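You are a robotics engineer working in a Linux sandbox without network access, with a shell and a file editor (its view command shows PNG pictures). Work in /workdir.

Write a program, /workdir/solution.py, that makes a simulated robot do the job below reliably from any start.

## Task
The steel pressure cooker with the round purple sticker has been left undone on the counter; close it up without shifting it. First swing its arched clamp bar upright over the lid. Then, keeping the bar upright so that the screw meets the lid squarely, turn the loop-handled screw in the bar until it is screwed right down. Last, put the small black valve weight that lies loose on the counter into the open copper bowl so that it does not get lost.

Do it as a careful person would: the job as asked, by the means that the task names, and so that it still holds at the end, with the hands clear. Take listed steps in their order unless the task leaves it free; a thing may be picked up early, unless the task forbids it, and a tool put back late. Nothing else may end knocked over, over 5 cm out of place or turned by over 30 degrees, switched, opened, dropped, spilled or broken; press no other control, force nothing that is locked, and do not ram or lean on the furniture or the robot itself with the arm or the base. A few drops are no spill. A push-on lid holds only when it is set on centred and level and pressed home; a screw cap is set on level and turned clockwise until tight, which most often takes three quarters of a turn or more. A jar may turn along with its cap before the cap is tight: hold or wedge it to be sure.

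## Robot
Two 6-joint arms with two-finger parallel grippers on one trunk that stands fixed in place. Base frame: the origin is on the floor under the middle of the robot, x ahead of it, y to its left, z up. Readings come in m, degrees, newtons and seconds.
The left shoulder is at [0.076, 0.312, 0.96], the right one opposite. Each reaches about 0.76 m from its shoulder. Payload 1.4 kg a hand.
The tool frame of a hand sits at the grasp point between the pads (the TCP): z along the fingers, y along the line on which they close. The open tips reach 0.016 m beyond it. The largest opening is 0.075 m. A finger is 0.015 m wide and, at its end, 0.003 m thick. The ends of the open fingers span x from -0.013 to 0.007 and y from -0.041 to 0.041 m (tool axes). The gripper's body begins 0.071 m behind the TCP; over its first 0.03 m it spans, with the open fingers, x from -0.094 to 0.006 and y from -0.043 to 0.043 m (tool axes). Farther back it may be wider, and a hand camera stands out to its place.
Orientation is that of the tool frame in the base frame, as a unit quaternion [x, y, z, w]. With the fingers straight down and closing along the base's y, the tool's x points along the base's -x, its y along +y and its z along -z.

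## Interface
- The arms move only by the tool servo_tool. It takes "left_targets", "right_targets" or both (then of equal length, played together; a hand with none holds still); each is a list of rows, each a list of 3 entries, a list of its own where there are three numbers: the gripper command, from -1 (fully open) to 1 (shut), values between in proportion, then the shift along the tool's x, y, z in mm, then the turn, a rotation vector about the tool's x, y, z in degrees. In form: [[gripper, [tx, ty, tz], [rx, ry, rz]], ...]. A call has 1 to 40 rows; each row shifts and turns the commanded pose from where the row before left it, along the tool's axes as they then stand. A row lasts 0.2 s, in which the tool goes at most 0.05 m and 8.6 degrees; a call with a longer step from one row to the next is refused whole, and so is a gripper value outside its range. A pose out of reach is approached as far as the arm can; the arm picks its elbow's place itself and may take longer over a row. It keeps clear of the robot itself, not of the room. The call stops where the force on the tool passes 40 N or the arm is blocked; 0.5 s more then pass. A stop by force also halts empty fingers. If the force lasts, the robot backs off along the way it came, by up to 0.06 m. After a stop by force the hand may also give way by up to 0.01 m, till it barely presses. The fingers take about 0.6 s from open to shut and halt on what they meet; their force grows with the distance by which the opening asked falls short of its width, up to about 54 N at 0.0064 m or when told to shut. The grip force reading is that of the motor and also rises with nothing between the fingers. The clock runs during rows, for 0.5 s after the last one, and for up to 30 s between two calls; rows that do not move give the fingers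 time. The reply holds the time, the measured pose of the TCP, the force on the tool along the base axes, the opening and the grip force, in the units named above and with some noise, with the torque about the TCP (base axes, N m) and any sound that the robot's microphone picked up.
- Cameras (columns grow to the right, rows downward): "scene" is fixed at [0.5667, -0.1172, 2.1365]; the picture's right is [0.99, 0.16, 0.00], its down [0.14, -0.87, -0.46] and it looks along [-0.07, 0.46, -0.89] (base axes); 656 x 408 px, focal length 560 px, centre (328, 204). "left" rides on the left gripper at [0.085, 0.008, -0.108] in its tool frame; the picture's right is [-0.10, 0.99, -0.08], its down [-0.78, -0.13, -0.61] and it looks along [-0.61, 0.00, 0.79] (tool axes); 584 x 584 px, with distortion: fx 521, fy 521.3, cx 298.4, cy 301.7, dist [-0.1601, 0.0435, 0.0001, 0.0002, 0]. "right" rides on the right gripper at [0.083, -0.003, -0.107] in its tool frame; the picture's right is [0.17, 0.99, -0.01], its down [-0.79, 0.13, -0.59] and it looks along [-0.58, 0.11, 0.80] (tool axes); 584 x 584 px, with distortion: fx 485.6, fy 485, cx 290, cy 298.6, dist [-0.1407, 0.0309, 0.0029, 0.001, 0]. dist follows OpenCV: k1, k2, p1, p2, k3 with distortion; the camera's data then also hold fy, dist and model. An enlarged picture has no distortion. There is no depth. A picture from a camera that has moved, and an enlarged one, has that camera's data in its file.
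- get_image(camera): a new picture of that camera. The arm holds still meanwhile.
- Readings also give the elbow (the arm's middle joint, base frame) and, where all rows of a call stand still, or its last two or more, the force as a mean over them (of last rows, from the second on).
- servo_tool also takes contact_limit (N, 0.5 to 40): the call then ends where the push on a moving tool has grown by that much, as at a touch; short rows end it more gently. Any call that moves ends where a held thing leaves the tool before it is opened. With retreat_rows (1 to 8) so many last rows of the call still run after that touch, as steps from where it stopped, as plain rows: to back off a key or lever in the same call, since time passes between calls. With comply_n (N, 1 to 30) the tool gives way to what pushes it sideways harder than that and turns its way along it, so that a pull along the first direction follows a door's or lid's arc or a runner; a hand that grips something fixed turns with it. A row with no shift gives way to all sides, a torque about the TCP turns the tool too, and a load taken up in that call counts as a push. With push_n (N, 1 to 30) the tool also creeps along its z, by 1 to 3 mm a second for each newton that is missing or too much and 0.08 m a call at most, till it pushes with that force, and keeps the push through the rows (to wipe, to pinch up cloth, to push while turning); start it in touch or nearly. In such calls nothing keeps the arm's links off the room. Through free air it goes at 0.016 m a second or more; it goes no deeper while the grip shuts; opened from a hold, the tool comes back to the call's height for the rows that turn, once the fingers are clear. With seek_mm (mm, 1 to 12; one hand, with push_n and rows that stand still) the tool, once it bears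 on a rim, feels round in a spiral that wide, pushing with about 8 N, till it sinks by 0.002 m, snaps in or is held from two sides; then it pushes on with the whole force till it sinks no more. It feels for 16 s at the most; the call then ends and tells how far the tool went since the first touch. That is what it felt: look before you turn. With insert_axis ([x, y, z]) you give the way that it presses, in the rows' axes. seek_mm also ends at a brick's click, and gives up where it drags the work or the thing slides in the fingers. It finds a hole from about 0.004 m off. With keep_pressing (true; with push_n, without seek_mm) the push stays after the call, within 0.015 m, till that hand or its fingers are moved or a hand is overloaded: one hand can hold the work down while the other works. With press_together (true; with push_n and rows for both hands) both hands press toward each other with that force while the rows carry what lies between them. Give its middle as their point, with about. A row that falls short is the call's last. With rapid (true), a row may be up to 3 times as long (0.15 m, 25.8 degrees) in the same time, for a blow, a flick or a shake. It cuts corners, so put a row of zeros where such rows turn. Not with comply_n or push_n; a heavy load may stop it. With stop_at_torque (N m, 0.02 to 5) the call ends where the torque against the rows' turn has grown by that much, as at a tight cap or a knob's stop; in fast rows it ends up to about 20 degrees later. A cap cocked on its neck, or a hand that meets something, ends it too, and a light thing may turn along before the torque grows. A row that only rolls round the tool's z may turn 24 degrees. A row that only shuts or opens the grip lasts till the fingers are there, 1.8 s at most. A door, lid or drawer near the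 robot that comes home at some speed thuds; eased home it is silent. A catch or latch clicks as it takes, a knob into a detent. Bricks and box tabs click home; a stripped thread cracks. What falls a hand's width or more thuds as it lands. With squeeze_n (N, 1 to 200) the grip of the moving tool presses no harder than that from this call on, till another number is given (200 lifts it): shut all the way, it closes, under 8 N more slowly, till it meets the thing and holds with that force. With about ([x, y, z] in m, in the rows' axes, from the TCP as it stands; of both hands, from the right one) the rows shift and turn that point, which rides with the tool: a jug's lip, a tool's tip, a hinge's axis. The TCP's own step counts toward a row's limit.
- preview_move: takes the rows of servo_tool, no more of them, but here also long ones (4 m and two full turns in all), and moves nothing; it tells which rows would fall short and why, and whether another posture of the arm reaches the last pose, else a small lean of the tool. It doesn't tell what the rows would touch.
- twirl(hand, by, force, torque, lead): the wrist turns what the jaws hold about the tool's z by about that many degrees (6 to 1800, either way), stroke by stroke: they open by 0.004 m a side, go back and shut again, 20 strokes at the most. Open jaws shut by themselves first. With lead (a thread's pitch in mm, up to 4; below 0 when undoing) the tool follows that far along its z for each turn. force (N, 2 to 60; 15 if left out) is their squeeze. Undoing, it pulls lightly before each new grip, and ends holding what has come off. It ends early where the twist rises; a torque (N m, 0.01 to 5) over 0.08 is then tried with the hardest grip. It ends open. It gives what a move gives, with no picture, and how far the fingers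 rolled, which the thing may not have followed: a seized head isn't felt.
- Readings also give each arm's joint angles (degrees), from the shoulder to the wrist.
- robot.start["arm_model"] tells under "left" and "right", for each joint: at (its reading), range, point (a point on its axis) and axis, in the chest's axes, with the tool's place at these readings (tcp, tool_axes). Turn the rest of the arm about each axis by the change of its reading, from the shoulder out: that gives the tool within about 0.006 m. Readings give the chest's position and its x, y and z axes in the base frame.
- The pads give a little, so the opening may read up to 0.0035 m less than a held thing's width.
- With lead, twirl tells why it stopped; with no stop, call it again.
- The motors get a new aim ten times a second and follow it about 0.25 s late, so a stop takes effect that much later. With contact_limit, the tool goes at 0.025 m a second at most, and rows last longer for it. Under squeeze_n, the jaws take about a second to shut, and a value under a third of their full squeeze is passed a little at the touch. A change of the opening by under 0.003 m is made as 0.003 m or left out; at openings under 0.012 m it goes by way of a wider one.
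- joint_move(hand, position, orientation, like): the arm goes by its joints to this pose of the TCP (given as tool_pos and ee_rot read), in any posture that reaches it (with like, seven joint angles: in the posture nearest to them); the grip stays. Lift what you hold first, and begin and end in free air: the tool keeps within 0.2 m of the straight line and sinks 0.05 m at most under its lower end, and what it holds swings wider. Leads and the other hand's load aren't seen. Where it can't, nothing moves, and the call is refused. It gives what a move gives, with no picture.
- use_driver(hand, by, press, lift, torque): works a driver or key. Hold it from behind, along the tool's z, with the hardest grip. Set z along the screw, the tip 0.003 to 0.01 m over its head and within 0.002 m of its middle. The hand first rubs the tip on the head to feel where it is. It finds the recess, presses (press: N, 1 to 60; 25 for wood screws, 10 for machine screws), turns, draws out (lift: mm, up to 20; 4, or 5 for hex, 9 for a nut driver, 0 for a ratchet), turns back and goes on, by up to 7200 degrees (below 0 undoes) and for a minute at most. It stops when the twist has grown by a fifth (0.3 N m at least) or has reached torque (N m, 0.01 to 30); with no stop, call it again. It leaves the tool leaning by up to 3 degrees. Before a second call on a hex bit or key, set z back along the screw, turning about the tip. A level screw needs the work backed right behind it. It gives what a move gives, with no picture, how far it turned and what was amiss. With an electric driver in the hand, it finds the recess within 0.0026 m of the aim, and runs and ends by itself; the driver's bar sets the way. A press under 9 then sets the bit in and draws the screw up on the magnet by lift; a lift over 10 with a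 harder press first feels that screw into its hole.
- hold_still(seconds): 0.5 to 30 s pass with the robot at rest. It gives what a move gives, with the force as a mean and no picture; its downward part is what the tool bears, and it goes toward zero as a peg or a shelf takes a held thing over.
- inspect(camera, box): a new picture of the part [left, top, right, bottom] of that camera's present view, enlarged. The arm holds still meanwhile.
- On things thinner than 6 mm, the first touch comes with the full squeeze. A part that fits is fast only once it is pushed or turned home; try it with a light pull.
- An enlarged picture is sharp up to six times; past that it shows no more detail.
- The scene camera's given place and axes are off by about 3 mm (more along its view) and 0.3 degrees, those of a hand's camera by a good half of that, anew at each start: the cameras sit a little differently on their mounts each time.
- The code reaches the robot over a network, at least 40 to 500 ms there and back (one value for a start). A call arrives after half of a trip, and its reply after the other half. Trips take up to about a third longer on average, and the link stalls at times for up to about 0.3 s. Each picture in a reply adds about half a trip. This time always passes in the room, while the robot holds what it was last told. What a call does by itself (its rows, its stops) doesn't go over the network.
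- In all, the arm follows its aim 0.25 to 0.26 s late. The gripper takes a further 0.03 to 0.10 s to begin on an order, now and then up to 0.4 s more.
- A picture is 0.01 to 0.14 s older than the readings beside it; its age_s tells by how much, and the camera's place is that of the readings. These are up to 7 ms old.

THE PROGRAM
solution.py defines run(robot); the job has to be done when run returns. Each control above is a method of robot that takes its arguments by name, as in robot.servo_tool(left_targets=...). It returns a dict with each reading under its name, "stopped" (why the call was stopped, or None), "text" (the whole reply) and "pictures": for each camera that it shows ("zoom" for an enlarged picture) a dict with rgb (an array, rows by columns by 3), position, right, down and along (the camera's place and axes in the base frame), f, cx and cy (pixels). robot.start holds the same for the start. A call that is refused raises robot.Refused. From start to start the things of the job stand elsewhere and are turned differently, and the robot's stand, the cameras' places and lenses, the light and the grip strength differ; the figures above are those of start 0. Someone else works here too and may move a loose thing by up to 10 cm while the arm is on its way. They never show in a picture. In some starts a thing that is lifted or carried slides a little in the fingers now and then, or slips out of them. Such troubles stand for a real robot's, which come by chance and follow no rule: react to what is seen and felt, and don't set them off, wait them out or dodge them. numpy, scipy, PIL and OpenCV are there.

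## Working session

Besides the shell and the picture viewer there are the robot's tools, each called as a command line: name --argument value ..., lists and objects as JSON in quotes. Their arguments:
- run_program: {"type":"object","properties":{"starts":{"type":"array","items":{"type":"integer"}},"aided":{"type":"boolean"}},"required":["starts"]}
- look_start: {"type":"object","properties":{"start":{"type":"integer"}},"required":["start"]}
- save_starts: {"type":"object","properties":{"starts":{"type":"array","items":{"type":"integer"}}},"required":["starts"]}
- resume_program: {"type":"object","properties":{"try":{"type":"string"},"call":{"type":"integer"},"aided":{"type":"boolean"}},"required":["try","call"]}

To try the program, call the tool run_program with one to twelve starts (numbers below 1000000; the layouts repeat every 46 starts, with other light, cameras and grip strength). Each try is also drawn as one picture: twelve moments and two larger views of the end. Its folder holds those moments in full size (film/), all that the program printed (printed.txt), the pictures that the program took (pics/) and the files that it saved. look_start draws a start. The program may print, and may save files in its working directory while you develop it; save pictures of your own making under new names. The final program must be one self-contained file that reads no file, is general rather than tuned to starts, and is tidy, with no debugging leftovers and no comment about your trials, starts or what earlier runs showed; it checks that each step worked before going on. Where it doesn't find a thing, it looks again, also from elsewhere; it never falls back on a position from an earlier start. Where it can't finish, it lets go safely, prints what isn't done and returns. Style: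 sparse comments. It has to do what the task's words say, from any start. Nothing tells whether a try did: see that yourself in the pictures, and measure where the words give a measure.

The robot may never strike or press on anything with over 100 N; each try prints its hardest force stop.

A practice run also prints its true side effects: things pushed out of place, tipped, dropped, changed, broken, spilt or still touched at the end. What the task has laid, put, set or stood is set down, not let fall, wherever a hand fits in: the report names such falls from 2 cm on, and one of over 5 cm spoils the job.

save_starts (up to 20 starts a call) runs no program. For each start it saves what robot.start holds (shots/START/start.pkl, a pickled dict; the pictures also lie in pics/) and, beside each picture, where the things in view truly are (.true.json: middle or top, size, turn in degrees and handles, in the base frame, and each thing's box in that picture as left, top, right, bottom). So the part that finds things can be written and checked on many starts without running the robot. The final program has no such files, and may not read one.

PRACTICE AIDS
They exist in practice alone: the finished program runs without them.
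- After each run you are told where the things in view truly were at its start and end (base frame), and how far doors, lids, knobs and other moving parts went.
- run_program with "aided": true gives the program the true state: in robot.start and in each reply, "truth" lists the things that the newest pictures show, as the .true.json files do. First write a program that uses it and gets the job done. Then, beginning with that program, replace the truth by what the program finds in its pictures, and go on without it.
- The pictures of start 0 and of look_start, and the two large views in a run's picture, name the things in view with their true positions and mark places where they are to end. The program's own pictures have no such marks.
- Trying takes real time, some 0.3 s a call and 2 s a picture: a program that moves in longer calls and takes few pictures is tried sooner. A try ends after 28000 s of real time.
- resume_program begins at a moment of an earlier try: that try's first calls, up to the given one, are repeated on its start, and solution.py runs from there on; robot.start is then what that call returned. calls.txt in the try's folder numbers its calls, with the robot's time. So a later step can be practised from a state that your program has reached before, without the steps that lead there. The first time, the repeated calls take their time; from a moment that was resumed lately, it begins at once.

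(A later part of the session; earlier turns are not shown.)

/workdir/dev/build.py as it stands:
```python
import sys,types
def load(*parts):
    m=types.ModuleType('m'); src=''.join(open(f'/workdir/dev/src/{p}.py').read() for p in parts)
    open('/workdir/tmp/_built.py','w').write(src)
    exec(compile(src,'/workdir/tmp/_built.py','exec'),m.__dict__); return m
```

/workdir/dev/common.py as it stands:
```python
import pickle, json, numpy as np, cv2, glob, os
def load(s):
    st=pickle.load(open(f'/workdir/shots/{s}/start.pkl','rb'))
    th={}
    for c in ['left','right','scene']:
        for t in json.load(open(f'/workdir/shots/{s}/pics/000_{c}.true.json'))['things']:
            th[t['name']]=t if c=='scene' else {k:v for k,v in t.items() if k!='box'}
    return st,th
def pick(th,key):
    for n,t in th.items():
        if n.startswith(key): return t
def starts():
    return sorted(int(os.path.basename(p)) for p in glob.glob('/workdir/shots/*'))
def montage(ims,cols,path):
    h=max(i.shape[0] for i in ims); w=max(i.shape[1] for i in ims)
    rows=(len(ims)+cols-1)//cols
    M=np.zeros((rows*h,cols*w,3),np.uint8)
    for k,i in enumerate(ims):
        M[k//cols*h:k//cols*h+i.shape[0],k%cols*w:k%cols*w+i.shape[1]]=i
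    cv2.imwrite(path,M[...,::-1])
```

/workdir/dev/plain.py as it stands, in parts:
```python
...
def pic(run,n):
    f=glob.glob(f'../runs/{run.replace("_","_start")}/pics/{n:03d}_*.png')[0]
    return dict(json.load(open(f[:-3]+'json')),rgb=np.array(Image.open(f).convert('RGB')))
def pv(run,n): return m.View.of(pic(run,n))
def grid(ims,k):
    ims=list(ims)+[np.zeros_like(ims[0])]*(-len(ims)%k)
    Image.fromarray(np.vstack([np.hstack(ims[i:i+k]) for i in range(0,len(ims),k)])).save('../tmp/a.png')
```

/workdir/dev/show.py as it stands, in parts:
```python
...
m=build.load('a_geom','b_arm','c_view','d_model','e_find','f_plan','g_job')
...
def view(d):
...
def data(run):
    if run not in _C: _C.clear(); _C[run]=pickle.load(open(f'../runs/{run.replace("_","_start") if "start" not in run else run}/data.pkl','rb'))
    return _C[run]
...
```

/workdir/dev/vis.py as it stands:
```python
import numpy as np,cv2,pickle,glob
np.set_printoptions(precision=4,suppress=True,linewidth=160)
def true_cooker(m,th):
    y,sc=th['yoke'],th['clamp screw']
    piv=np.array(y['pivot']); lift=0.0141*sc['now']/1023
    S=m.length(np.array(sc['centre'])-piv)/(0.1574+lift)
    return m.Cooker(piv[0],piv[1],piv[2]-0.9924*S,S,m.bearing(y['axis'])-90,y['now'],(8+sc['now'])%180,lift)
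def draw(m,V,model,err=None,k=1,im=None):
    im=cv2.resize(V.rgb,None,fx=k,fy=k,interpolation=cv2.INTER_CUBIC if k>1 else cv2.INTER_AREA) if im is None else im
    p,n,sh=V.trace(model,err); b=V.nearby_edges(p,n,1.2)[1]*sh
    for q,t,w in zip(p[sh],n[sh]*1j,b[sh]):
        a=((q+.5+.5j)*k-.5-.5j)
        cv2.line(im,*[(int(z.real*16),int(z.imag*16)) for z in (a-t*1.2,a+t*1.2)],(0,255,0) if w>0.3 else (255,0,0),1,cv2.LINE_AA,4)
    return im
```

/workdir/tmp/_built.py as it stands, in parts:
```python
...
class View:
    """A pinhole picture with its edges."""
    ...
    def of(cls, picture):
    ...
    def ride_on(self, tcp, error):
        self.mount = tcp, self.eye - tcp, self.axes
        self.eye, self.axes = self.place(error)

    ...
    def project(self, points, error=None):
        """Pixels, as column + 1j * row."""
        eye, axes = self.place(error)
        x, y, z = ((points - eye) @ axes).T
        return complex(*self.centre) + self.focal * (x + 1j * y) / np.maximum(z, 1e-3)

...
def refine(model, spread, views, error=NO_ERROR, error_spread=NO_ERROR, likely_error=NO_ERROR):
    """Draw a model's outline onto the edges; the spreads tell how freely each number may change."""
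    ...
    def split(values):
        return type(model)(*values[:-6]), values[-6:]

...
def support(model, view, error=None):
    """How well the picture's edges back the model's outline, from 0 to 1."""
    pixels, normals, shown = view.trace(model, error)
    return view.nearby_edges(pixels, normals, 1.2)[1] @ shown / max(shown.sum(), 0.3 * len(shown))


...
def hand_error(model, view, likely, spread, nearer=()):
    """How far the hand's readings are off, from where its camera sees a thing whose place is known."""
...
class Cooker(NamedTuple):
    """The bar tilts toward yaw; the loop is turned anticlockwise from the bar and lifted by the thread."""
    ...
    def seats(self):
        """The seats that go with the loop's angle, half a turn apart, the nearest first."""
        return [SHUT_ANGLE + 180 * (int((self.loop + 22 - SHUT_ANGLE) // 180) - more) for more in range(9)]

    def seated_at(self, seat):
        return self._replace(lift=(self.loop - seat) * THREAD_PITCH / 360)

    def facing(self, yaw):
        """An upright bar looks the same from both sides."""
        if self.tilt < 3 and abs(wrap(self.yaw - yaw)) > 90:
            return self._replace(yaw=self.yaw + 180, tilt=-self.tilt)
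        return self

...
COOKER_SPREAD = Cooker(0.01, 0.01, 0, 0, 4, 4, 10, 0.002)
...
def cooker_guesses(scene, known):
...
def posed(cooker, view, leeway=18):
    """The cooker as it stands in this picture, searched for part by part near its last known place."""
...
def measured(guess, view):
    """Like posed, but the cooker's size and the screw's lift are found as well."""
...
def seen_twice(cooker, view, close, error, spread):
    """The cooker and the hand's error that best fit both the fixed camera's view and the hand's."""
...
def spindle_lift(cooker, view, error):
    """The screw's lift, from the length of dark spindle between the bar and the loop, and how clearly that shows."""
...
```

```bash
cd /workdir/dev; cat src/z_spy.py; cat plain.py; cat t75.py; cat lg.py; ls ../runs/039_start1088 ../runs/040_start1088
```

```text
import pickle, time as _time, sys as _sys
LOG=open('log.txt','w')
def log(*a): print(*a,file=LOG,flush=True)
def r1(v,k=1000): return np.round(np.array(v)*k).astype(int).tolist()
class Spy:
    def __init__(s,robot):
        s.r=robot; s.start=robot.start; s.Refused=robot.Refused; s.th={}; s.pics=[]; s.n=0; s.stack=[]; s.job=None; s.t=0; s.note(robot.start,{}); s.c0=s.cooker()
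    def note(s,r,kw):
        for t in r.get('truth',[]):
            for k in ('yoke','clamp screw','pressure cooker valve','copper weighing'):
                if t['name'].startswith(k): s.th[k.replace(' weighing','')]=dict(t,n=s.n)
        s.t=r.get('time',s.t)
        if 'left_tool_pos' in r: s.reading={k:v for k,v in r.items() if k.endswith(('tool_pos','ee_rot','gap'))}
        for k,p in r.get('pictures',{}).items():
            j=s.job
            s.pics.append(dict(tag='/'.join(s.stack),n=s.n,name=k,camera=kw.get('camera'),cam=p,truth=dict(s.th),reading=s.reading,cooker=j and j.cooker and tuple(j.cooker),bowl=j and j.bowl and tuple(j.bowl),arms=j and {a.side:(a.error,a.doubt,a.gap) for a in j.arms.values()}))
    def __getattr__(s,n):
        def f(**kw):
            r=getattr(s.r,n)(**kw); s.n+=1; s.note(r,kw)
            if r.get('stopped') or 'out of reach' in r['text']: t=r['stopped'] or r['text'][r['text'].index('out of reach'):].split('\n')[0][48:]; log('STOP',s.n,t[:100])
            return r
        return f
    def cooker(s):
        if 'yoke' not in s.th or 'clamp screw' not in s.th: return None
        y,sc=s.th['yoke'],s.th['clamp screw']; piv=np.array(y['pivot']); lift=0.0141*sc['now']/1023; S=length(np.array(sc['centre'])-piv)/(0.1574+lift)
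        return Cooker(piv[0],piv[1],piv[2]-0.9924*S,S,bearing(y['axis'])-90,y['now'],8+sc['now'],lift)
    def txt(s):
        c=s.cooker()
        return '%.0f/%.0f/%.0fmm/%.0f'%(c.tilt,c.loop-8,length(c.hinge-s.c0.hinge)*1000,wrap(c.yaw-s.c0.yaw)) if c else ''
def _wrap(name):
    old=getattr(Job,name)
    def f(self,*a,**k):
        S=self.robot; S.job=self; S.stack.append(name); out='EXC'
        try: out=old(self,*a,**k); return out
        except Failed as e: out='FAILED '+str(e); raise
        finally:
            S.stack.pop(); c=self.cooker; arm=a[0] if a and isinstance(a[0],Arm) else None; t=''
            if name=='watch' and c: t='seen %.1f/%.0f(lift%+.0f) true %s'%(c.tilt,c.unscrewed,100*np.diff(sorted([0,*self.evidence.values()]))[-1],S.txt()); S.pics[-1]['after']=tuple(c)
            if name in('watch','align') and arm: t+=' err %s %s'%(r1(arm.error[:3]),r1(arm.error[3:],10))
            if name in('watch','align') or name[:4]=='spot': t+=' sup %.2f'%LAST[0]
            if name=='align': S.pics[-1].update(model=(type(a[1]).__name__,tuple(a[1])),result=arm.error); t+=' '+type(a[1]).__name__+(' UNSEEN' if out is None else '')
            if name[:4]=='spot' and isinstance(out,tuple): S.pics[-1].update(model=(type(out).__name__,tuple(out)),result=None); t+=' %s'%np.round(out,3).tolist()
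            if name=='spot_weight': w=S.th.get('pressure cooker valve',{}); t+=' true %s %s'%(w.get('centre'),w.get('tilt'))
            if name in('travel','pick','place','pull'): t+=' %s %s gap %.1f'%(arm.side,r1(solve_arm(arm.side,*arm.reading)[0],1),arm.gap*1000)
            if name=='plan_fetch': t+=' %s %.0f'%(arm.side,out[0])
            if name=='stroke': t+=' skew %.0f'%wrap(c.yaw+180-bearing(a[1]@WEDGE[:,2]))
            if not (name=='align' and S.stack[-1]=='watch'): log(' '*len(S.stack)+name,S.n,t,out if isinstance(out,(str,bool,np.bool_)) else '')
    setattr(Job,name,f)
for _n in list(vars(Job)):
    if not _n.startswith('_') and _n not in('room','zoom','look','view_of','persist','best_arm','check_upright','seated','likely_seats','count_turns','close_in','search','withdraw','look_out') and callable(getattr(Job,_n)): _wrap(_n)
LAST=[0]; _support=support
def support(*a): LAST[0]=_support(*a); return LAST[0]
_fs=fingertip_shift
def fingertip_shift(*a):
    s=_fs(*a)
    if s.any(): log('STOP',0,'   TIP',r1(s))
    return s
_send=Arm.send; SENT=[]
def _sd(self,rows,**k):
    aim=self.aim
    try: return _send(self,rows,**k)
    finally: SENT.append(dict(n=self.robot.n,tag='/'.join(self.robot.stack),side=self.side,aim=aim,reading=self.reading,joints=self.joints,gap=self.gap,error=self.error,lead=self.lead,grip=self.grip))
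Arm.send=_sd
_run=run
ATTEMPTS=OPT.get('attempts',3)
if OPT.get('collect'):
    _stow=Job.stow_weight
    def _sw(self):
        if not hasattr(self,'collected'):
            self.collected=self.withdraw(); self.robot.stack.append('collect')
            for g in weight_guesses(self.look('scene'),self.cooker)[:6]: self.zoom('scene',g.middle,0.09); self.robot.pics[-1]['guess']=tuple(g)
            self.robot.stack.pop()
        _stow(self)
    Job.stow_weight=_sw
if OPT.get('swing'): Job.turn_screw=lambda self:None
if OPT.get('noweight'): Job.stow_weight=lambda self:None
def run(robot):
    S=Spy(robot)
    try: _run(S)
    finally:
        pickle.dump(S.pics,open('data.pkl','wb')); pickle.dump(SENT,open('sent.pkl','wb')); print('END',S.txt(),'cpu %.0f'%_time.process_time())
if OPT.get('limit'): COST_LIMIT=OPT['limit']
if OPT.get('closed'): Job.turn_screw=lambda self:None; Job.recheck_cooker=lambda self:None
from show import *
import json
from PIL import Image
def pic(run,n):
    f=glob.glob(f'../runs/{run.replace("_","_start")}/pics/{n:03d}_*.png')[0]
    return dict(json.load(open(f[:-3]+'json')),rgb=np.array(Image.open(f).convert('RGB')))
def pv(run,n): return m.View.of(pic(run,n))
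def grid(ims,k):
    ims=list(ims)+[np.zeros_like(ims[0])]*(-len(ims)%k)
    Image.fromarray(np.vstack([np.hstack(ims[i:i+k]) for i in range(0,len(ims),k)])).save('../tmp/a.png')
import re,glob,pickle,numpy as np
from show import m
for p in sorted(glob.glob('../runs/036_*/log.txt')):
    L=open(p).read().split('\n')
    try: D={d['n']:m.Cooker(*d['after']).unscrewed for d in pickle.load(open(p[:-7]+'data.pkl','rb')) if 'after' in d}
    except Exception: D={}
    o=[]
    for l in L:
        k=re.search(r'watch (\d+) seen \S+?/(\S+)\(lift\S+ true (\S+) err',l)
        if k and '/' in k[3] and int(k[3].split('/')[1])<20:
            t=k[3].split('/'); o.append('%s%.1f(%s,%s)'%('' if l.startswith('   w') else '| ',D.get(int(k[1]),float(k[2])),t[1].replace('-0','0'),t[2]))
    if o: print(p.split('/')[-2],*o)
# lg.py run... : compact trace of true state per look
import sys,re,glob
for a in sys.argv[1:]:
    for p in sorted(glob.glob('/workdir/runs/%s/log.txt'%(a.replace('_','_start') if '_' in a else a+'_*'))):
        o=[]; last=None; lifts=[]; wrong=0
        for l in open(p):
            w=l.split(); k=re.search(r'seen (\S+)/(\S+)\(lift(\S+)\) true (\S*)',l)
            if k:
                t=(k[4] if '/' in k[4] else '%.0f/%s/0mm/0'%(float(k[1]),k[2])).replace('-0','0').replace('mm','').split('/')
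                if 'err' in l: lifts.append(int(k[3])); wrong+=abs(int(k[2])-int(t[1]))>8
                s=(t[0],t[2],t[3])
                if s!=last: o.append('%s:%s'%(w[1],'/'.join(t)))
                last=s
            if w[0] in('swing_bar','stroke'): o.append('|')
            if 'FAILED' in l and 'FAILED' not in ''.join(o[-1:]) or 'UNSEEN' in l or 'STOP' in l: o.append('<%s %s %s>'%(w[0],w[1],l[l.find('FAILED'):][:60].strip() if 'FAILED' in l else 'UNSEEN' if 'UNSEEN' in l else l[9:70].strip()))
        print(p.split('/')[-2],' '.join(o),'LIFT',lifts[-1:],'wrong',wrong)
../runs/039_start1088:
calls.txt
film
film.png
pics
printed.txt
solution.py

../runs/040_start1088:
calls.txt
data.pkl
film
film.png
log.txt
pics
printed.txt
sent.pkl
solution.py
```

```bash
cd /workdir/dev; cat ../runs/040_start1088/log.txt | cut -c1-130 | tail -60; head -c 600 ../runs/039_start1088/calls.txt; sed -n 195,260p ../runs/039_start1088/calls.txt | cut -c1-60 | tr '\n' ';' | tr -s ' '
```

```text
 spot_cooker 2  sup 0.71 [0.664, 0.043, 0.0, 1.058, 233.384, 71.057, 130.921, 0.013] 
raise_arms 6  
 spot_cooker 8  sup 0.70 [0.664, 0.042, 0.0, 1.059, 233.507, 70.801, 131.15, 0.013] 
 spot_bowl 10  sup 0.59 [0.715, 0.386, 0.953, 1.059, -0.002, -0.001] 
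  travel 13  left [44, 27, 120, -74, 103, -74] gap 28.6 
  watch 15 seen 71.5/844(lift+13) true 70/1023/0mm/0 err [11, 2, -21] [41, 22, -4] sup 0.47 
  align 20  err [10, 3, -23] [45, 20, -6] sup 0.51 Cooker 
  align 23  err [9, 4, -24] [48, 21, -3] sup 0.51 Cooker 
   watch 26 seen 71.3/826(lift+13) true 70/1005/1mm/2 sup 0.61 
   watch 28 seen 60.1/819(lift+13) true 59/1005/1mm/2 sup 0.60 
   watch 30 seen 38.3/824(lift+13) true 38/1005/2mm/0 sup 0.60 
   watch 32 seen 19.8/825(lift+13) true 20/1005/3mm/-1 sup 0.59 
   watch 34 seen 7.5/824(lift+13) true 7/1005/4mm/-2 sup 0.55 
   watch 36 seen 1.6/824(lift+13) true 1/1005/5mm/-3 sup 0.58 
   watch 38 seen 0.1/824(lift+13) true -0/1005/4mm/-3 sup 0.59 
  lift_bar 38  
  watch 44 seen 0.0/824(lift+13) true -0/1005/4mm/-3 sup 0.62 
 swing_bar 44  
  travel 46  left [45, 22, 81, -24, 150, 55] gap 5.8 
  watch 48 seen 0.0/1371(lift+2) true -0/1005/4mm/-3 err [8, -2, -18] [44, 19, -9] sup 0.50 
  watch 52 seen 0.2/1004(lift+9) true -0/1005/4mm/-3 err [5, -6, -17] [38, 21, -14] sup 0.73 
  stroke 61  skew 50 False
  watch 65 seen 0.4/956(lift+29) true 0/956/4mm/-3 err [6, -4, -17] [33, 24, -5] sup 0.62 
   watch 76 seen 0.1/865(lift+20) true -0/865/4mm/-3 err [6, -6, -19] [29, 29, -3] sup 0.65 
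  stroke 83  skew 50 False
  watch 87 seen 0.3/778(lift+39) true 0/778/4mm/-3 err [7, -5, -17] [30, 30, 0] sup 0.64 
   watch 98 seen 0.1/686(lift+8) true -0/687/4mm/-3 err [6, -7, -19] [27, 32, 0] sup 0.68 
  stroke 105  skew 50 False
  watch 110 seen 0.3/598(lift+40) true 0/598/4mm/-3 err [7, -5, -17] [28, 31, 0] sup 0.64 
   watch 121 seen 0.1/1045(lift+7) true -0/505/4mm/-3 err [4, -7, -19] [29, 29, -1] sup 0.41 
  stroke 128  skew 50 False
  watch 132 seen 0.3/414(lift+26) true 0/415/4mm/-3 err [7, -5, -17] [31, 27, 1] sup 0.65 
   watch 143 seen -0.1/862(lift+11) true -0/322/4mm/-3 err [4, -7, -19] [30, 26, 0] sup 0.42 
  stroke 150  skew 50 False
STOP 0    TIP [3, 8, 0]
  watch 154 seen 0.4/237(lift+27) true 0/238/4mm/-3 err [8, 2, -18] [34, 25, 2] sup 0.62 
   watch 165 seen 0.4/696(lift+1) true -0/157/4mm/-3 err [5, -7, -19] [32, 28, -2] sup 0.40 
  stroke 172  skew 50 False
STOP 0    TIP [3, 8, 0]
  watch 176 seen 0.2/59(lift+34) true 0/60/4mm/-3 err [9, 3, -18] [32, 26, 2] sup 0.60 
STOP 0    TIP [-1, 9, 0]
   watch 185 seen 0.2/13(lift+4) true -0/14/4mm/-3 err [4, 2, -20] [34, 25, 6] sup 0.74 
   watch 188 seen 0.9/364(lift+14) true -0/4/4mm/-3 err [6, -9, -19] [34, 27, 7] sup 0.51 
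   watch 191 seen 1.0/360(lift+17) true -0/0/4mm/-3 err [4, -10, -14] [33, 23, 11] sup 0.56 
   watch 194 seen 0.8/360(lift+0) true -0/0/6mm/-9 err [2, -10, -16] [28, 16, 8] sup 0.47 
  stroke 196  skew 44 True
  watch 201 seen 0.3/-0(lift+48) true 0/0/6mm/-9 err [6, -6, -18] [32, 22, 17] sup 0.69 
 turn_screw 201  
close_cooker 201  
 travel 202  left [39, -45, 110, 49, 90, 0] gap 5.8 
 watch 204 seen 0.2/0(lift+48) true 0/0/6mm/-9 sup 0.61 
recheck_cooker 204  
1 0.2 s get_image
2 17.4 s inspect
3 24.4 s servo_tool
4 25.5 s joint_move
5 29.4 s servo_tool
6 30.5 s joint_move
7 30.9 s get_image
8 31.5 s inspect
9 34.9 s get_image
10 36.2 s inspect
11 38.2 s servo_tool
12 47.4 s servo_tool
13 49.3 s servo_tool
14 49.7 s inspect
15 51.4 s get_image
16 54.6 s servo_tool
17 55.6 s servo_tool
18 57.3 s servo_tool
19 58.4 s servo_tool
20 58.8 s get_image
21 61.1 s servo_tool
22 62.2 s servo_tool
23 62.6 s get_image
24 64.9 s servo_tool
25 67.5 s servo_tool
26 67.9 s inspect
27 71.8 s servo_tool
28 72.2 s inspect
29 77.0 s servo_tool
30 77.4 s inspect
31 81.3195 341.7 s servo_tool;196 344.2 s servo_tool;197 346.1 s servo_tool;198 347.2 s servo_tool;199 347.6 s inspect;200 349.1 s get_image;201 352.3 s servo_tool;202 353.6 s servo_tool;203 355.1 s servo_tool;204 356.3 s servo_tool;205 356.7 s inspect;206 358.3 s get_image;207 360.9 s servo_tool;208 361.3 s inspect;209 363.0 s get_image;210 366.0 s servo_tool;211 366.4 s inspect;212 368.3 s get_image;213 371.1 s servo_tool;214 371.5 s inspect;215 372.8 s get_image;216 375.7 s servo_tool;217 376.1 s inspect;218 377.7 s get_image;219 380.5 s servo_tool;220 380.9 s inspect;221 382.6 s get_image;222 385.2 s servo_tool;223 385.6 s inspect;224 387.1 s get_image;225 390.1 s servo_tool;226 390.5 s inspect;227 392.3 s get_image;228 395.3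 s servo_tool;229 397.0 s servo_tool;230 398.6 s servo_tool;231 399.7 s servo_tool;232 400.1 s inspect;233 401.6 s get_image;234 407.6 s servo_tool;235 408.8 s joint_move;236 409.1 s get_image;237 410.2 s inspect;238 410.9 s inspect;239 411.5 s get_image;240 412.8 s inspect;241 422.1 s servo_tool;242 425.0 s servo_tool;243 425.4 s get_image;244 428.5 s servo_tool;245 428.9 s get_image;246 431.5 s servo_tool;247 432.6 s servo_tool;248 433.7 s servo_tool;249 434.8 s servo_tool;250 435.2 s get_image;251 437.4 s servo_tool;252 438.5 s servo_tool;253 441.0 s servo_tool;254 444.1 s servo_tool;255 447.6 s servo_tool;256 448.7 s joint_move;257 449.1 s get_image;258 450.6 s inspect;259 451.2 s inspect;260 451.8 s get_image;
```

```bash
cd /workdir/dev; cat t72.py; cat t78.py; cat show.py; cat ../runs/039_start1088/printed.txt
```

```text
# t72.py run: follow the cooker through the saved zooms of an unaided run
from plain import *
import os
run=sys.argv[1]
d=f'../runs/{run.replace("_","_start")}/pics'
ns=sorted(int(f[:3]) for f in os.listdir(d) if f.endswith('zoom.png'))
sc=pv(run,1)
g=next(m.cooker_guesses(sc,None)); c=m.measured(g,pv(run,2)).facing(180); c0=c
for n in [n for n in ns if n<=int((sys.argv+[9999])[2])]:
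    V=pv(run,n)
    px=V.project(c.middle)
    if abs(px-(328+204j))>150: continue
    c=m.posed(c,V)
    print(n,'tilt %.0f loop %.0f shift %s yaw %.1f sup %.2f'%(c.tilt,(c.loop-8)%180,np.round((c.hinge-c0.hinge)[:2]*1000),c.yaw-c0.yaw,m.support(c,V)))
from plain import *
import os
run=sys.argv[1]; a,b=int(sys.argv[2]),int(sys.argv[3]); k=int(sys.argv[4]) if len(sys.argv)>4 else 5
d=f'../runs/{run.replace("_","_start")}/pics'
fs=[f for f in sorted(os.listdir(d)) if f.endswith('.png') and a<=int(f[:3])<=b and 'scene' not in f]
ims=[]
for f in fs:
    im=pic(run,int(f[:3]))['rgb']; h,w=im.shape[:2]; im=im[:,(w-h)//2:(w+h)//2]
    im=cv2.resize(im,(320,320),interpolation=cv2.INTER_AREA); cv2.putText(im,f[:-4],(2,14),0,.5,(255,255,0)); ims.append(im)
grid(ims[:3*k],k)
# show.py run:call[:x] ... draws the saved pictures with the model held at that time
import build,sys
from vis import *
from common import montage
m=build.load('a_geom','b_arm','c_view','d_model','e_find','f_plan','g_job')
def reading(d,k): return np.array(d['reading'][k+'_tool_pos']),m.Rotation.from_quat(d['reading'][k+'_ee_rot']).as_matrix()
def view(d):
    k=d.get('camera') or d['name']; hand=k in m.SIDES
    V=m.View.of(d['cam'])
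    if hand:
        V.ride_on(reading(d,k)[0],d['arms'][k][0] if d['arms'] else m.NO_ERROR)
        for part in m.hand_parts((lambda p,R,e:(p+e[:3],m.turn(e[3:],1)@R))(*reading(d,k),d['arms'][k][0]),d['reading'][k+'_finger_gap'])[:3]: V.hide(part)
    else:
        for k,(e,_,g) in (d['arms'] or {}).items():
            p,R=reading(d,k)
            for part in m.hand_parts((p+e[:3],m.turn(e[3:],1)@R),0)[2:]: V.hide(part)
    return V
_C={}
def data(run):
    if run not in _C: _C.clear(); _C[run]=pickle.load(open(f'../runs/{run.replace("_","_start") if "start" not in run else run}/data.pkl','rb'))
    return _C[run]
if __name__=='__main__':
    ims=[]
    for a in sys.argv[1:]:
        run,ns=a.split(':'); D=data(run)
        for n in map(int,ns.split(',')):
            i=[k for k,d in enumerate(D) if d['n']<=n][-1]; d=D[i]; V=view(d); k=400/V.rgb.shape[0]
            if 'model' in d: im=draw(m,V,getattr(m,d['model'][0])(*d['model'][1]),d['result'],k)
            elif 'after' in d: im=draw(m,V,m.Cooker(*d['after']),None,k)
            elif d['name']=='zoom' and ('watch' in d['tag'] or 'find_cooker' in d['tag']) and D[min(i+1,len(D)-1)]['cooker']: im=draw(m,V,m.Cooker(*D[min(i+1,len(D)-1)]['cooker']),None,k)
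            else: im=cv2.resize(V.rgb,None,fx=k,fy=k)
            if d['name']=='zoom': im=im[:,im.shape[1]//2-200:im.shape[1]//2+200].copy()
            if d['name']=='scene': im=cv2.resize(im,(400,250),interpolation=cv2.INTER_AREA)
            cv2.putText(im,'%s:%d'%(run,d['n']),(2,14),0,.5,(255,255,0)); ims.append(im)
    montage(ims,min(4,len(ims)),'../tmp/a.png')
Trouble: stopped in row 5 (left hand): the held thing left the tool; the commanded pose is now the measured one
Done: the cooker is closed and the valve weight is in the bowl.
```

```bash
cd /workdir/dev; ls ../runs/039_start1088/pics/*.png | xargs -n1 basename | sed 's/.png//' | tr '\n' ' '; echo; timeout 500 python3 t72.py 039_1088 245 | tail -22
```

```text
000_left 000_right 000_scene 001_scene 002_zoom 010_scene 011_zoom 012_scene 013_zoom 018_zoom 019_left 025_left 029_left 033_zoom 035_zoom 038_zoom 040_zoom 043_zoom 045_zoom 048_zoom 055_zoom 059_zoom 060_left 064_zoom 065_left 080_zoom 081_left 093_zoom 094_left 106_zoom 107_left 119_zoom 120_left 131_zoom 132_left 144_zoom 145_left 156_zoom 157_left 168_zoom 169_left 180_zoom 181_left 193_zoom 194_left 205_zoom 206_left 214_zoom 215_left 218_zoom 219_left 232_zoom 233_left 238_zoom 239_left 242_zoom 243_left 245_zoom 246_left 248_zoom 249_left 251_zoom 252_left 255_zoom 256_left 258_zoom 259_left 261_zoom 262_left 267_zoom 268_left 272_scene 273_zoom 274_zoom 275_scene 276_zoom 279_left 281_left 287_left 294_scene 295_zoom 296_zoom 297_scene 298_zoom 301_left 304_left 306_left 312_left 314_left 316_left 326_scene 327_zoom 328_zoom 329_zoom 
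45 tilt 2 loop 108 shift [-4. -1.] yaw -1.5 sup 0.58
48 tilt -0 loop 108 shift [-4. -1.] yaw -1.6 sup 0.57
55 tilt -0 loop 109 shift [-4. -1.] yaw -1.7 sup 0.60
59 tilt 0 loop 109 shift [-4. -1.] yaw -1.7 sup 0.60
64 tilt -0 loop 109 shift [-3. -1.] yaw -1.6 sup 0.60
80 tilt 0 loop 59 shift [-3. -1.] yaw -1.6 sup 0.63
93 tilt 0 loop 161 shift [-3. -1.] yaw -1.6 sup 0.64
106 tilt 0 loop 58 shift [-3. -1.] yaw -1.7 sup 0.63
119 tilt -0 loop 144 shift [-3. -1.] yaw -1.8 sup 0.63
131 tilt 0 loop 54 shift [-3. -1.] yaw -1.7 sup 0.63
144 tilt -0 loop 140 shift [-3. -1.] yaw -1.7 sup 0.63
156 tilt 0 loop 57 shift [-3. -1.] yaw -1.7 sup 0.63
168 tilt -0 loop 143 shift [-3. -1.] yaw -1.7 sup 0.64
180 tilt 0 loop 54 shift [-3. -2.] yaw -1.7 sup 0.61
193 tilt -0 loop 143 shift [-3. -1.] yaw -1.7 sup 0.62
205 tilt 0 loop 57 shift [-3. -1.] yaw -1.7 sup 0.59
214 tilt 0 loop 14 shift [-3. -1.] yaw -1.8 sup 0.56
218 tilt 0 loop 180 shift [-3. -1.] yaw -1.8 sup 0.56
232 tilt 1 loop 161 shift [-4. 27.] yaw -20.6 sup 0.47
238 tilt 0 loop 1 shift [-4. 27.] yaw -31.9 sup 0.67
242 tilt 0 loop 0 shift [-4. 27.] yaw -31.9 sup 0.66
245 tilt 0 loop 1 shift [-4. 27.] yaw -31.9 sup 0.67
```

```bash
cd /workdir/dev; cat > t79.py <<'E'
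import os,sys
run=sys.argv[1]; a,b=int(sys.argv[2]),int(sys.argv[3])
d=f'../runs/{run.replace("_","_start")}'
fs=[f[:-4] for f in sorted(os.listdir(d+'/pics')) if f.endswith('.png') and not f.startswith('000')]
i=-1; last=0; o=[]
for l in open(d+'/calls.txt'):
    w=l.split()
    if w[3] in('get_image','inspect'): i+=1
    if i>=0 and a<=int(fs[i][:3])<=b: o.append('%s:%s(%.1f)'%(w[0],fs[i] if w[3] in('get_image','inspect') else 'mv',float(w[1])-last))
    last=float(w[1])
print(*o)
E
python3 t79.py 039_1088 193 239
cat > t80.py <<'E'
# redo the two-view fit of an unaided run at zoom/hand picture pairs
from plain import *
import os
run=sys.argv[1]; lo,hi=int(sys.argv[2]),int(sys.argv[3])
d=f'../runs/{run.replace("_","_start")}/pics'
fs=[f[:-4] for f in sorted(os.listdir(d)) if f.endswith('.png')]
sc=pv(run,1); g=next(m.cooker_guesses(sc,None)); c=m.measured(g,pv(run,2)).facing(180); c=m.measured(c,pv(run,11)).facing(c.yaw); c0=c
err=np.array([.006,-.006,-.018,3,2.8,0]); ims=[]
for f,f2 in zip(fs,fs[1:]):
    n=int(f[:3])
    if not f.endswith('zoom') or n>hi: continue
    V=pv(run,n)
    if abs(V.project(c.middle)-(328+204j))>150: continue
    if n<lo-15 and n>60: continue
    c=m.posed(c,V)
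    if n>=lo and f2[4:] in m.SIDES:
        P=pic(run,int(f2[:3])); H=m.View.of(P)
        c=c.seated_at(c.seats[0])
        tcp=H.eye+H.axes[:,2]*0.137
        H.ride_on(tcp,err)
        err=m.hand_error(c,H,err,0.4*m.ERROR_SPREAD)
        lift,cl=m.spindle_lift(c,H,err)
        out=[]
        for k in (0,2,3):
            cc=c.seated_at(c.seats[k]); fit,e=m.seen_twice(cc,V,H,err,0.4*m.ERROR_SPREAD)
            out.append('%d: left %.1f sup %.2f/%.2f'%(k,fit.loop-c.seats[0],m.support(fit,V),m.support(fit,H,e)))
        print(n,'scene left %.1f'%c.unscrewed,'lift %.0f deg clarity %.2f'%(lift/m.THREAD_PITCH*360,cl),*out,sep=' | ')
        im=draw(m,H,c,err,2); p=H.project(c.middle,err)*2; x,y=int(p.real),int(p.imag)
        raw=cv2.resize(H.rgb,None,fx=2,fy=2)
        ims+=[np.pad(i,((200,200),(200,200),(0,0)))[y+20:y+380,x+20:x+380] for i in (raw,)]
grid(ims,4)
E
timeout 550 python3 t80.py 039_1088 193 233
```

```text
163:193_zoom(0.4) 164:194_left(1.8) 165:mv(3.2) 166:mv(1.4) 167:mv(1.5) 168:mv(1.4) 169:mv(1.3) 170:mv(1.3) 171:mv(2.7) 172:mv(1.7) 173:mv(1.1) 174:205_zoom(0.4) 175:206_left(1.4) 176:mv(2.9) 177:mv(1.3) 178:mv(1.8) 179:mv(1.5) 180:mv(1.6) 181:mv(1.5) 182:mv(1.3) 183:214_zoom(0.4) 184:215_left(1.6) 185:mv(2.8) 186:218_zoom(0.4) 187:219_left(1.5) 188:mv(3.5) 189:mv(1.3) 190:mv(1.3) 191:mv(1.6) 192:mv(1.3) 193:mv(1.3) 194:mv(1.5) 195:mv(1.3) 196:mv(2.5) 197:mv(1.9) 198:mv(1.1) 199:232_zoom(0.4) 200:233_left(1.5) 201:mv(3.2) 202:mv(1.3) 203:mv(1.5) 204:mv(1.2) 205:238_zoom(0.4) 206:239_left(1.6) 207:mv(2.6)
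193 | scene left 143.5 | lift 610 deg clarity 0.50 | 0: left 143.4 sup 0.62/0.59 | 2: left 143.6 sup 0.61/0.40 | 3: left 143.5 sup 0.61/0.37
205 | scene left 57.2 | lift 29 deg clarity 0.50 | 0: left 57.3 sup 0.60/0.63 | 2: left 57.5 sup 0.47/0.57 | 3: left 57.9 sup 0.45/0.51
214 | scene left 13.8 | lift 465 deg clarity 0.50 | 0: left 13.4 sup 0.56/0.67 | 2: left -0.5 sup 0.48/0.42 | 3: left 24.4 sup 0.47/0.39
218 | scene left -0.2 | lift 465 deg clarity 0.50 | 0: left -0.5 sup 0.56/0.65 | 2: left 0.7 sup 0.51/0.43 | 3: left -10.8 sup 0.48/0.38
232 | scene left -18.8 | lift -29 deg clarity 0.50 | 0: left -12.9 sup 0.47/0.60 | 2: left -12.9 sup 0.49/0.48 | 3: left -13.2 sup 0.48/0.40
```

```bash
cd /workdir/dev; nproc; ls ../runs/*/data.pkl | wc -l; ls ../runs/*/data.pkl | sed 's/.*runs.//;s/.data.pkl//;s/start//' | tr '\n' ' '
cat > t81.py <<'E'
from show import *
from multiprocessing import Pool
cv2.setNumThreads(1)
def one(p):
    run=p.split('/')[-2]; D=data(run); out=[]
    for z,d in zip(D,D[1:]):
        if 'turn_screw' not in d['tag'] or 'after' not in d or d['name']=='zoom' or 'clamp screw' not in d['truth']: continue
        true=d['truth']['clamp screw']['now']; c=m.Cooker(*d['after']); V=view(z); H=view(d); err=d['result']
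        seat=min(c.seats,key=lambda s:abs(c.loop-s-true))
        if abs(c.loop-seat-true)>25: continue
        held=m.Cooker(*d['model'][1]); lift,cl=m.spindle_lift(held,H,err)
        def s(model):
            f,e=m.refine(model,m.COOKER_SPREAD._replace(lift=0),[V,H],err,0.4*m.ERROR_SPREAD,err)
            return m.support(f,V),m.support(f,H,e)
        out.append(dict(run=run,n=d['n'],true=true,held=held.unscrewed,read=lift*360/m.THREAD_PITCH,cl=cl,s_held=s(held),s_read=s(held._replace(lift=lift)),
            s={k:s(held._replace(lift=(true+180*k)*m.THREAD_PITCH/360)) for k in(-2,-1,0,1,2,3) if true+180*k>-20}))
    return out
ps=[p for p in sorted(glob.glob('../runs/*/data.pkl')) if p.split('/')[-2]>='020']
with Pool(4) as P: R=sum(P.map(one,ps,1),[])
pickle.dump(R,open('../tmp/lifts.pkl','wb')); print(len(R))
E
OMP_NUM_THREADS=1 timeout 570 python3 t81.py
```

```text
2
128
012_14 012_15 012_44 012_9 014_14 014_15 014_9 015_0 015_13 015_15 015_20 015_28 015_32 015_34 015_37 015_4 015_44 015_7 015_9 016_16 016_2 016_28 016_44 017_10 017_13 017_19 017_20 017_23 017_32 017_39 017_42 017_45 017_5 017_6 017_74 018_13 018_16 018_17 018_19 018_2 018_22 018_23 018_35 018_36 018_42 018_45 018_51 019_11 019_12 019_13 019_18 019_21 019_24 019_25 019_3 019_51 019_8 020_12 020_24 020_26 020_27 020_46 020_47 020_50 020_51 020_53 020_55 020_60 020_61 021_29 021_30 021_31 021_33 021_38 021_40 021_41 021_43 021_51 021_80 021_83 021_97 022_29 022_30 022_31 022_48 022_65 022_66 022_68 022_77 022_83 022_97 023_48 024_48 025_49 025_52 025_54 025_56 025_57 025_58 025_59 025_62 025_63 025_64 025_67 025_69 026_62 026_67 026_70 026_71 026_72 026_73 026_75 026_76 026_78 026_91 027_67 029_1005 033_1041 035_1051 035_1055 036_1055 036_29 036_30 036_65 036_73 036_83 040_1087 040_1088 1147
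```

```bash
cd /workdir/dev; cat > t82.py <<'E'
import pickle,numpy as np
R=pickle.load(open('../tmp/lifts.pkl','rb'))
for k in(-2,-1,1,2,3):
    d=np.array([np.subtract(r['s'][k],r['s'][0]) for r in R if k in r['s']])
    print(k,len(d),'scene',np.percentile(d[:,0],[1,10,50,90,99,100]).round(2),'hand',np.percentile(d[:,1],[1,10,50,90,99,100]).round(2),'sum',np.percentile(d.sum(1),[1,10,50,90,99,100]).round(2))
bad=[r for r in R if abs(r['read']-r['true'])>90 and r['cl']>0.1]
print(len(bad),'bad readings of',sum(r['cl']>0.1 for r in R))
from collections import defaultdict
B=defaultdict(list)
for r in bad: B[r['run']].append('%.0f%+.0f(c%.1f,%+.2f)'%(r['true'],r['read']-r['true'],r['cl'],sum(r['s_read'])-sum(r['s'][0])))
for k,v in B.items(): print(k,*v)
good=[r for r in R if abs(r['read']-r['true'])<=90 and r['cl']>0.1]
print('good read-true support',np.percentile([sum(r['s_read'])-sum(r['s'][0]) for r in good],[0,1,10,50,90]).round(2))
print('good read - best wrong',np.percentile([sum(r['s_read'])-max(sum(v) for k,v in r['s'].items() if k) for r in good],[0,1,10,50,90]).round(2))
E
python3 t82.py
```

```text
-2 622 scene [-0.12 -0.06 -0.01  0.01  0.02  0.04] hand [-0.27 -0.21 -0.13 -0.01  0.03  0.25] sum [-0.31 -0.23 -0.15 -0.03  0.03  0.25]
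-1 756 scene [-0.05 -0.02 -0.    0.01  0.02  0.03] hand [-0.22 -0.15 -0.06 -0.    0.02  0.05] sum [-0.24 -0.16 -0.07 -0.01  0.02  0.06]
1 1147 scene [-0.03 -0.02 -0.    0.01  0.02  0.03] hand [-0.25 -0.19 -0.1   0.    0.04  0.27] sum [-0.26 -0.19 -0.1   0.01  0.03  0.27]
2 1147 scene [-0.07 -0.04 -0.01  0.01  0.02  0.04] hand [-0.29 -0.24 -0.16 -0.02  0.02  0.3 ] sum [-0.33 -0.25 -0.16 -0.03  0.03  0.28]
3 1147 scene [-0.13 -0.07 -0.02  0.    0.03  0.04] hand [-0.36 -0.27 -0.19 -0.05 -0.    0.29] sum [-0.39 -0.3  -0.21 -0.07 -0.01  0.27]
81 bad readings of 1121
020_start27 712+101(c0.5,-0.08)
020_start50 1035+97(c0.5,+0.01) 1035+97(c0.5,-0.01)
020_start51 1023-94(c0.5,-0.02)
020_start61 182-95(c0.5,-0.02)
021_start30 1016+436(c0.4,-0.32) 697+464(c0.4,-0.23) 510+100(c0.2,-0.01) 336+477(c0.5,-0.24) 154+456(c0.5,-0.31) 10+425(c0.5,-0.28) 2+433(c0.5,-0.26)
021_start33 393+101(c0.2,-0.03)
021_start41 160+450(c0.2,-0.26)
021_start83 1007+126(c0.5,+0.01)
022_start29 927+495(c0.3,-0.23) 551+436(c0.3,-0.18)
022_start30 1011+93(c0.3,-0.07) 336+477(c0.5,-0.28) 158+451(c0.5,-0.30) 9+455(c0.5,-0.29) -0+435(c0.4,-0.25) -0+435(c0.5,-0.29) -0+465(c0.5,+0.20) -0+465(c0.5,+0.25) -0+465(c0.5,+0.30) 0+406(c0.3,-0.18)
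022_start65 704+109(c0.5,-0.03)
025_start59 945+420(c0.4,-0.33) 753+263(c0.3,-0.22) 395+99(c0.3,+0.01) 32+200(c0.1,-0.02)
025_start63 1021-92(c0.4,+0.00)
025_start67 548+90(c0.5,-0.06)
026_start67 259+292(c0.2,-0.05)
026_start70 998+135(c0.5,+0.02) 908+166(c0.2,-0.06) 898+147(c0.2,-0.00) 898+118(c0.3,-0.03) 894+93(c0.3,+0.01) 892+95(c0.3,+0.02)
026_start73 710+103(c0.5,-0.04) 168+93(c0.5,-0.06)
026_start76 1010+326(c0.3,-0.18) 869+466(c0.3,-0.21) 689+472(c0.4,-0.19) 509+449(c0.5,-0.22) 340+444(c0.5,-0.23) 147+463(c0.5,-0.20) 6+430(c0.5,-0.16) 4+431(c0.5,-0.17) 4+403(c0.5,-0.17) 4+403(c0.5,-0.17) -0+435(c0.5,-0.14) -0+435(c0.4,-0.24)
026_start91 890+97(c0.5,-0.09) 716+97(c0.5,-0.09)
036_start1055 1012+91(c0.3,-0.05)
036_start29 915+508(c0.4,-0.23)
036_start30 1013+439(c0.4,-0.32) 10+455(c0.5,-0.29) -0+435(c0.5,-0.28) -0+465(c0.5,-0.29) -0+494(c0.5,+0.23)
036_start65 715+98(c0.5,-0.07) 531+165(c0.5,-0.04)
036_start73 951+94(c0.5,-0.03) 951+94(c0.5,-0.02) 951+94(c0.5,-0.00) 951+94(c0.5,-0.01)
040_start1088 1005+360(c0.3,-0.33) 865+93(c0.4,-0.06) 687+504(c0.5,-0.27) 505+511(c0.5,-0.27) 322+490(c0.5,-0.25) 157+453(c0.5,-0.24) 14+422(c0.5,-0.35) 4+432(c0.5,-0.35) -0+435(c0.5,+0.18) -0+465(c0.5,+0.05) -0+435(c0.5,-0.31)
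good read-true support [-0.09 -0.06 -0.02 -0.    0.01]
good read - best wrong [-0.27 -0.04 -0.01  0.06  0.17]
```

```bash
cd /workdir/dev; python3 t79.py 039_1087 10 62; timeout 300 python3 t72.py 039_1087 62; sed -n 1,18p ../runs/040_start1087/log.txt | cut -c1-120; python3 lg.py 021_29 022_29 036_29 026_75 | cut -c1-200
cat > ../solution.py <<'E'
import numpy as np
def run(robot):
    s=robot.start
    for k in s:
        if k.endswith(('tool_pos','ee_rot','gap','angles','contact_force','gripper_force')): print(k,s[k])
    for side in ('left','right'):
        if s[side+'_finger_gap']<0.05: r=robot.get_image(camera=side)
    for t in r.get('truth',[]):
        if t['name'].startswith(('yoke','clamp screw')): print(t['name'][:10],{k:t[k] for k in ('centre','pivot','now','axis') if k in t})
E
```

```text
7:010_scene(0.2) 8:011_zoom(0.3) 9:012_scene(2.3) 10:013_zoom(1.0) 11:mv(1.8) 12:mv(6.9) 13:017_zoom(0.2) 14:018_left(1.6) 15:mv(3.6) 16:mv(1.5) 17:mv(0.9) 18:023_left(0.1) 19:mv(2.3) 20:025_left(0.2) 21:mv(2.1) 22:mv(5.1) 23:030_zoom(0.2) 24:mv(4.2) 25:032_zoom(0.2) 26:mv(4.2) 27:035_zoom(0.1) 28:mv(4.2) 29:037_zoom(0.2) 30:mv(3.1) 31:040_zoom(0.2) 32:mv(2.9) 33:042_zoom(0.2) 34:mv(2.7) 35:045_zoom(0.2) 36:mv(2.8) 37:mv(1.1) 38:mv(1.5) 39:mv(1.5) 40:mv(1.5) 41:mv(4.6) 42:mv(0.9) 43:055_scene(0.1) 44:056_zoom(0.3) 45:057_zoom(18.3) 46:059_scene(2.7) 47:060_zoom(0.8) 48:mv(2.4) 49:mv(5.8)
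2 tilt 70 loop 123 shift [-0.  0.] yaw 0.0 sup 0.73
11 tilt 70 loop 123 shift [-0. -0.] yaw -0.0 sup 0.73
17 tilt 70 loop 124 shift [ 0. -0.] yaw -0.0 sup 0.71
30 tilt 69 loop 121 shift [-0. -0.] yaw -0.6 sup 0.62
32 tilt 64 loop 120 shift [13. -7.] yaw 3.2 sup 0.59
35 tilt 53 loop 108 shift [ 37. -10.] yaw 15.1 sup 0.64
37 tilt 40 loop 89 shift [ 55. -16.] yaw 20.7 sup 0.23
40 tilt 30 loop 79 shift [ 74. -14.] yaw 35.2 sup 0.28
42 tilt 32 loop 52 shift [76.  4.] yaw 53.0 sup 0.33
45 tilt 42 loop 58 shift [76. 13.] yaw 48.7 sup 0.31
56 tilt 38 loop 67 shift [61.  2.] yaw 58.4 sup 0.26
57 tilt 39 loop 55 shift [62.  2.] yaw 58.7 sup 0.27
 spot_cooker 2  sup 0.73 [0.68, 0.022, 0.0, 0.975, 139.855, 69.745, 131.283, 0.014] 
raise_arms 6  
 spot_cooker 8  sup 0.73 [0.68, 0.022, 0.0, 0.975, 139.813, 69.881, 131.311, 0.014] 
 spot_bowl 10  sup 0.67 [0.778, 0.302, 0.878, 0.975, -0.0, -0.003] 
  travel 12  left [13, 4, 147, -64, 83, 39] gap 70.1 
  watch 14 seen 70.1/1024(lift+2) true 70/1023/0mm/0 err [-11, 3, 27] [-3, -57, -3] sup 0.46 
  align 17  err [-13, 4, 28] [-11, -52, -3] sup 0.49 Cooker 
  align 19  err [-15, 6, 28] [-15, -52, -5] sup 0.47 Cooker 
   watch 22 seen 69.2/974(lift+2) true 70/1023/0mm/0 sup 0.64 
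   watch 24 seen 66.9/978(lift+2) true 65/1023/4mm/-3 sup 0.61 
   watch 26 seen 35.7/1024(lift+2) true 36/1023/5mm/-2 sup 0.62 
   watch 28 seen 22.0/1024(lift+2) true 22/1023/5mm/-2 sup 0.63 
STOP 29 stopped in row 8 (left hand): the held thing left the tool; the commanded pose is now the measured o
  lift_bar 29  FAILED stopped in row 8 (left hand): the held thing left the tool; the commanded pose is now the measured
 swing_bar 34  FAILED stopped in row 8 (left hand): the held thing left the tool; the commanded pose is now the measured
close_cooker 34  FAILED stopped in row 8 (left hand): the held thing left the tool; the commanded pose is now the measur
travel 35  left [37, -45, 109, 50, 89, 0] gap 69.4 
021_start29 12:70/1023/0/0 23:66/1022/6/-4 25:37/1022/7/-2 27:22/1021/7/-2 29:7/1020/7/-2 31:0/1020/7/-2 | | | | | | 167:0/10/7/-3 | <align 214 UNSEEN> <align 222 UNSEEN> <align 230 UNSEEN> <carry 241
022_start29 14:70/1023/0/0 27:66/1022/9/-3 29:38/1020/9/-2 31:23/1020/9/-2 33:7/1019/9/-2 35:0/1019/9/-2 37:0/1019/12/-2 43:2/1019/9/-2 | <STOP 0 TIP [7, 1, 0]> 63:0/927/9/-2 | | | | 151:0/201/10/-3 |
036_start29 14:70/1023/0/0 26:65/1022/9/-3 28:37/1020/8/-2 30:23/1019/8/-2 32:7/1018/8/-2 34:0/1017/9/-2 40:1/1017/8/-2 | 59:0/915/8/-2 | 81:0/726/9/-2 | | | | | LIFT [98] wrong 1
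026_start75 14:70/1023/0/0 26:65/1023/4/-4 28:36/1023/4/-2 30:23/1022/4/-2 32:4/1022/4/-2 34:0/1022/4/-2 | | | | | | 173:0/0/4/-3 | 181:0/0/5/-4 LIFT [98] wrong 0
```

resume_program --try "039_start1087" --call 22 --aided true

```text
start 1087: the program ran to its end; ended at 61 s after 1 calls; force stops 0; side effects: cooker c clamp screw is still touched; picture: runs/041_start1087/film.png
truly, at the start (base frame, m): yoke of the sixth steel pressure cooker from the l middle [0.621, 0.07, 0.999], turned to 70.0 degrees (shut 0.0, open 70.0); clamp screw of the sixth steel pressure cooker fro middle [0.564, 0.118, 1.026], turned to 1023.1 degrees (shut 0.0, open 1080.0); pressure cooker valve weight middle [0.687, 0.212, 0.889], turned -75.0 degrees; copper weighing bowl middle [0.782, 0.297, 0.904], turned -93.0 degrees; clamp spindle of the sixth steel pressure cooker f middle [0.601, 0.087, 1.009], slid to 0.0138 (shut 0.0, open 0.016); steel pressure cooker middle [0.684, 0.017, 0.948], turned -130.0 degrees; right stock cupboard door middle [0.545, -0.235, 0.501], turned to 0.0 degrees (shut 0.0, open 108.0); pressure cooker lid middle [0.684, 0.017, 1.035], turned -130.0 degrees; left stock cupboard door middle [0.537, 0.201, 0.501], turned to 0.0 degrees (shut 0.0, open 108.0); gift card middle [0.578, 0.703, 0.88], turned -9.0 degrees
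truly, at the end (base frame, m): yoke of the sixth steel pressure cooker from the l middle [0.621, 0.071, 0.999], turned to 70.0 degrees (shut 0.0, open 70.0); clamp screw of the sixth steel pressure cooker fro middle [0.565, 0.12, 1.026], turned to 1020.5 degrees (shut 0.0, open 1080.0); pressure cooker valve weight middle [0.687, 0.212, 0.889], turned -75.0 degrees; copper weighing bowl middle [0.782, 0.297, 0.904], turned -93.0 degrees; clamp spindle of the sixth steel pressure cooker f middle [0.601, 0.088, 1.009], slid to 0.0138 (shut 0.0, open 0.016); pressure cooker lid middle [0.684, 0.017, 1.035], turned -131.0 degrees; steel pressure cooker middle [0.684, 0.017, 0.948], turned -131.0 degrees
truly, parts that move: yoke of the sixth steel pressure cooker from the l turns from 0 (shut) to 70 (open) degrees: 70 at the start, 70 to 70 on the way, 70 at the end; clamp screw of the sixth steel pressure cooker fro turns from 0 (shut) to 1080 (open) degrees: 1023.1 at the start, 1020.5 to 1023.1 on the way, 1020.5 at the end; clamp spindle of the sixth steel pressure cooker f slides from 0 (shut) to 16 (open) mm: 13.8 at the start, 13.8 to 13.8 on the way, 13.8 at the end; right stock cupboard door turns from 0 (shut) to 108 (open) degrees: 0 at the start, 0 to 0 on the way, 0 at the end; left stock cupboard door turns from 0 (shut) to 108 (open) degrees: 0 at the start, 0 to 0 on the way, 0 at the end
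left_tool_pos [0.572, 0.1135, 0.9888]
left_ee_rot [-0.106, 0.701, -0.35, 0.612]
left_contact_force [-3.3, 1.1, 0.1]
left_finger_gap 0.0089
left_gripper_force 4.2
left_joint angles [15.4, 23.9, 0.0, 124.4, -58.0, 84.2, 38.4]
right_tool_pos [0.2879, -0.3015, 1.163]
right_ee_rot [0.002, 0.845, -0.001, 0.534]
right_contact_force [0.7, 0.0, 1.5]
right_finger_gap 0.0749
right_gripper_force 0.1
right_joint angles [-0.6, -44.9, 0.0, 109.7, 50.7, 89.6, -0.1]
yoke of th {'centre': [0.621, 0.071, 0.999], 'pivot': [0.684, 0.017, 0.969], 'now': 70.0, 'axis': [-0.65, -0.76, 0.0]}
clamp scre {'centre': [0.565, 0.12, 1.026], 'pivot': [0.576, 0.11, 1.021], 'now': 1020.5, 'axis': [-0.71, 0.61, 0.34]}
```

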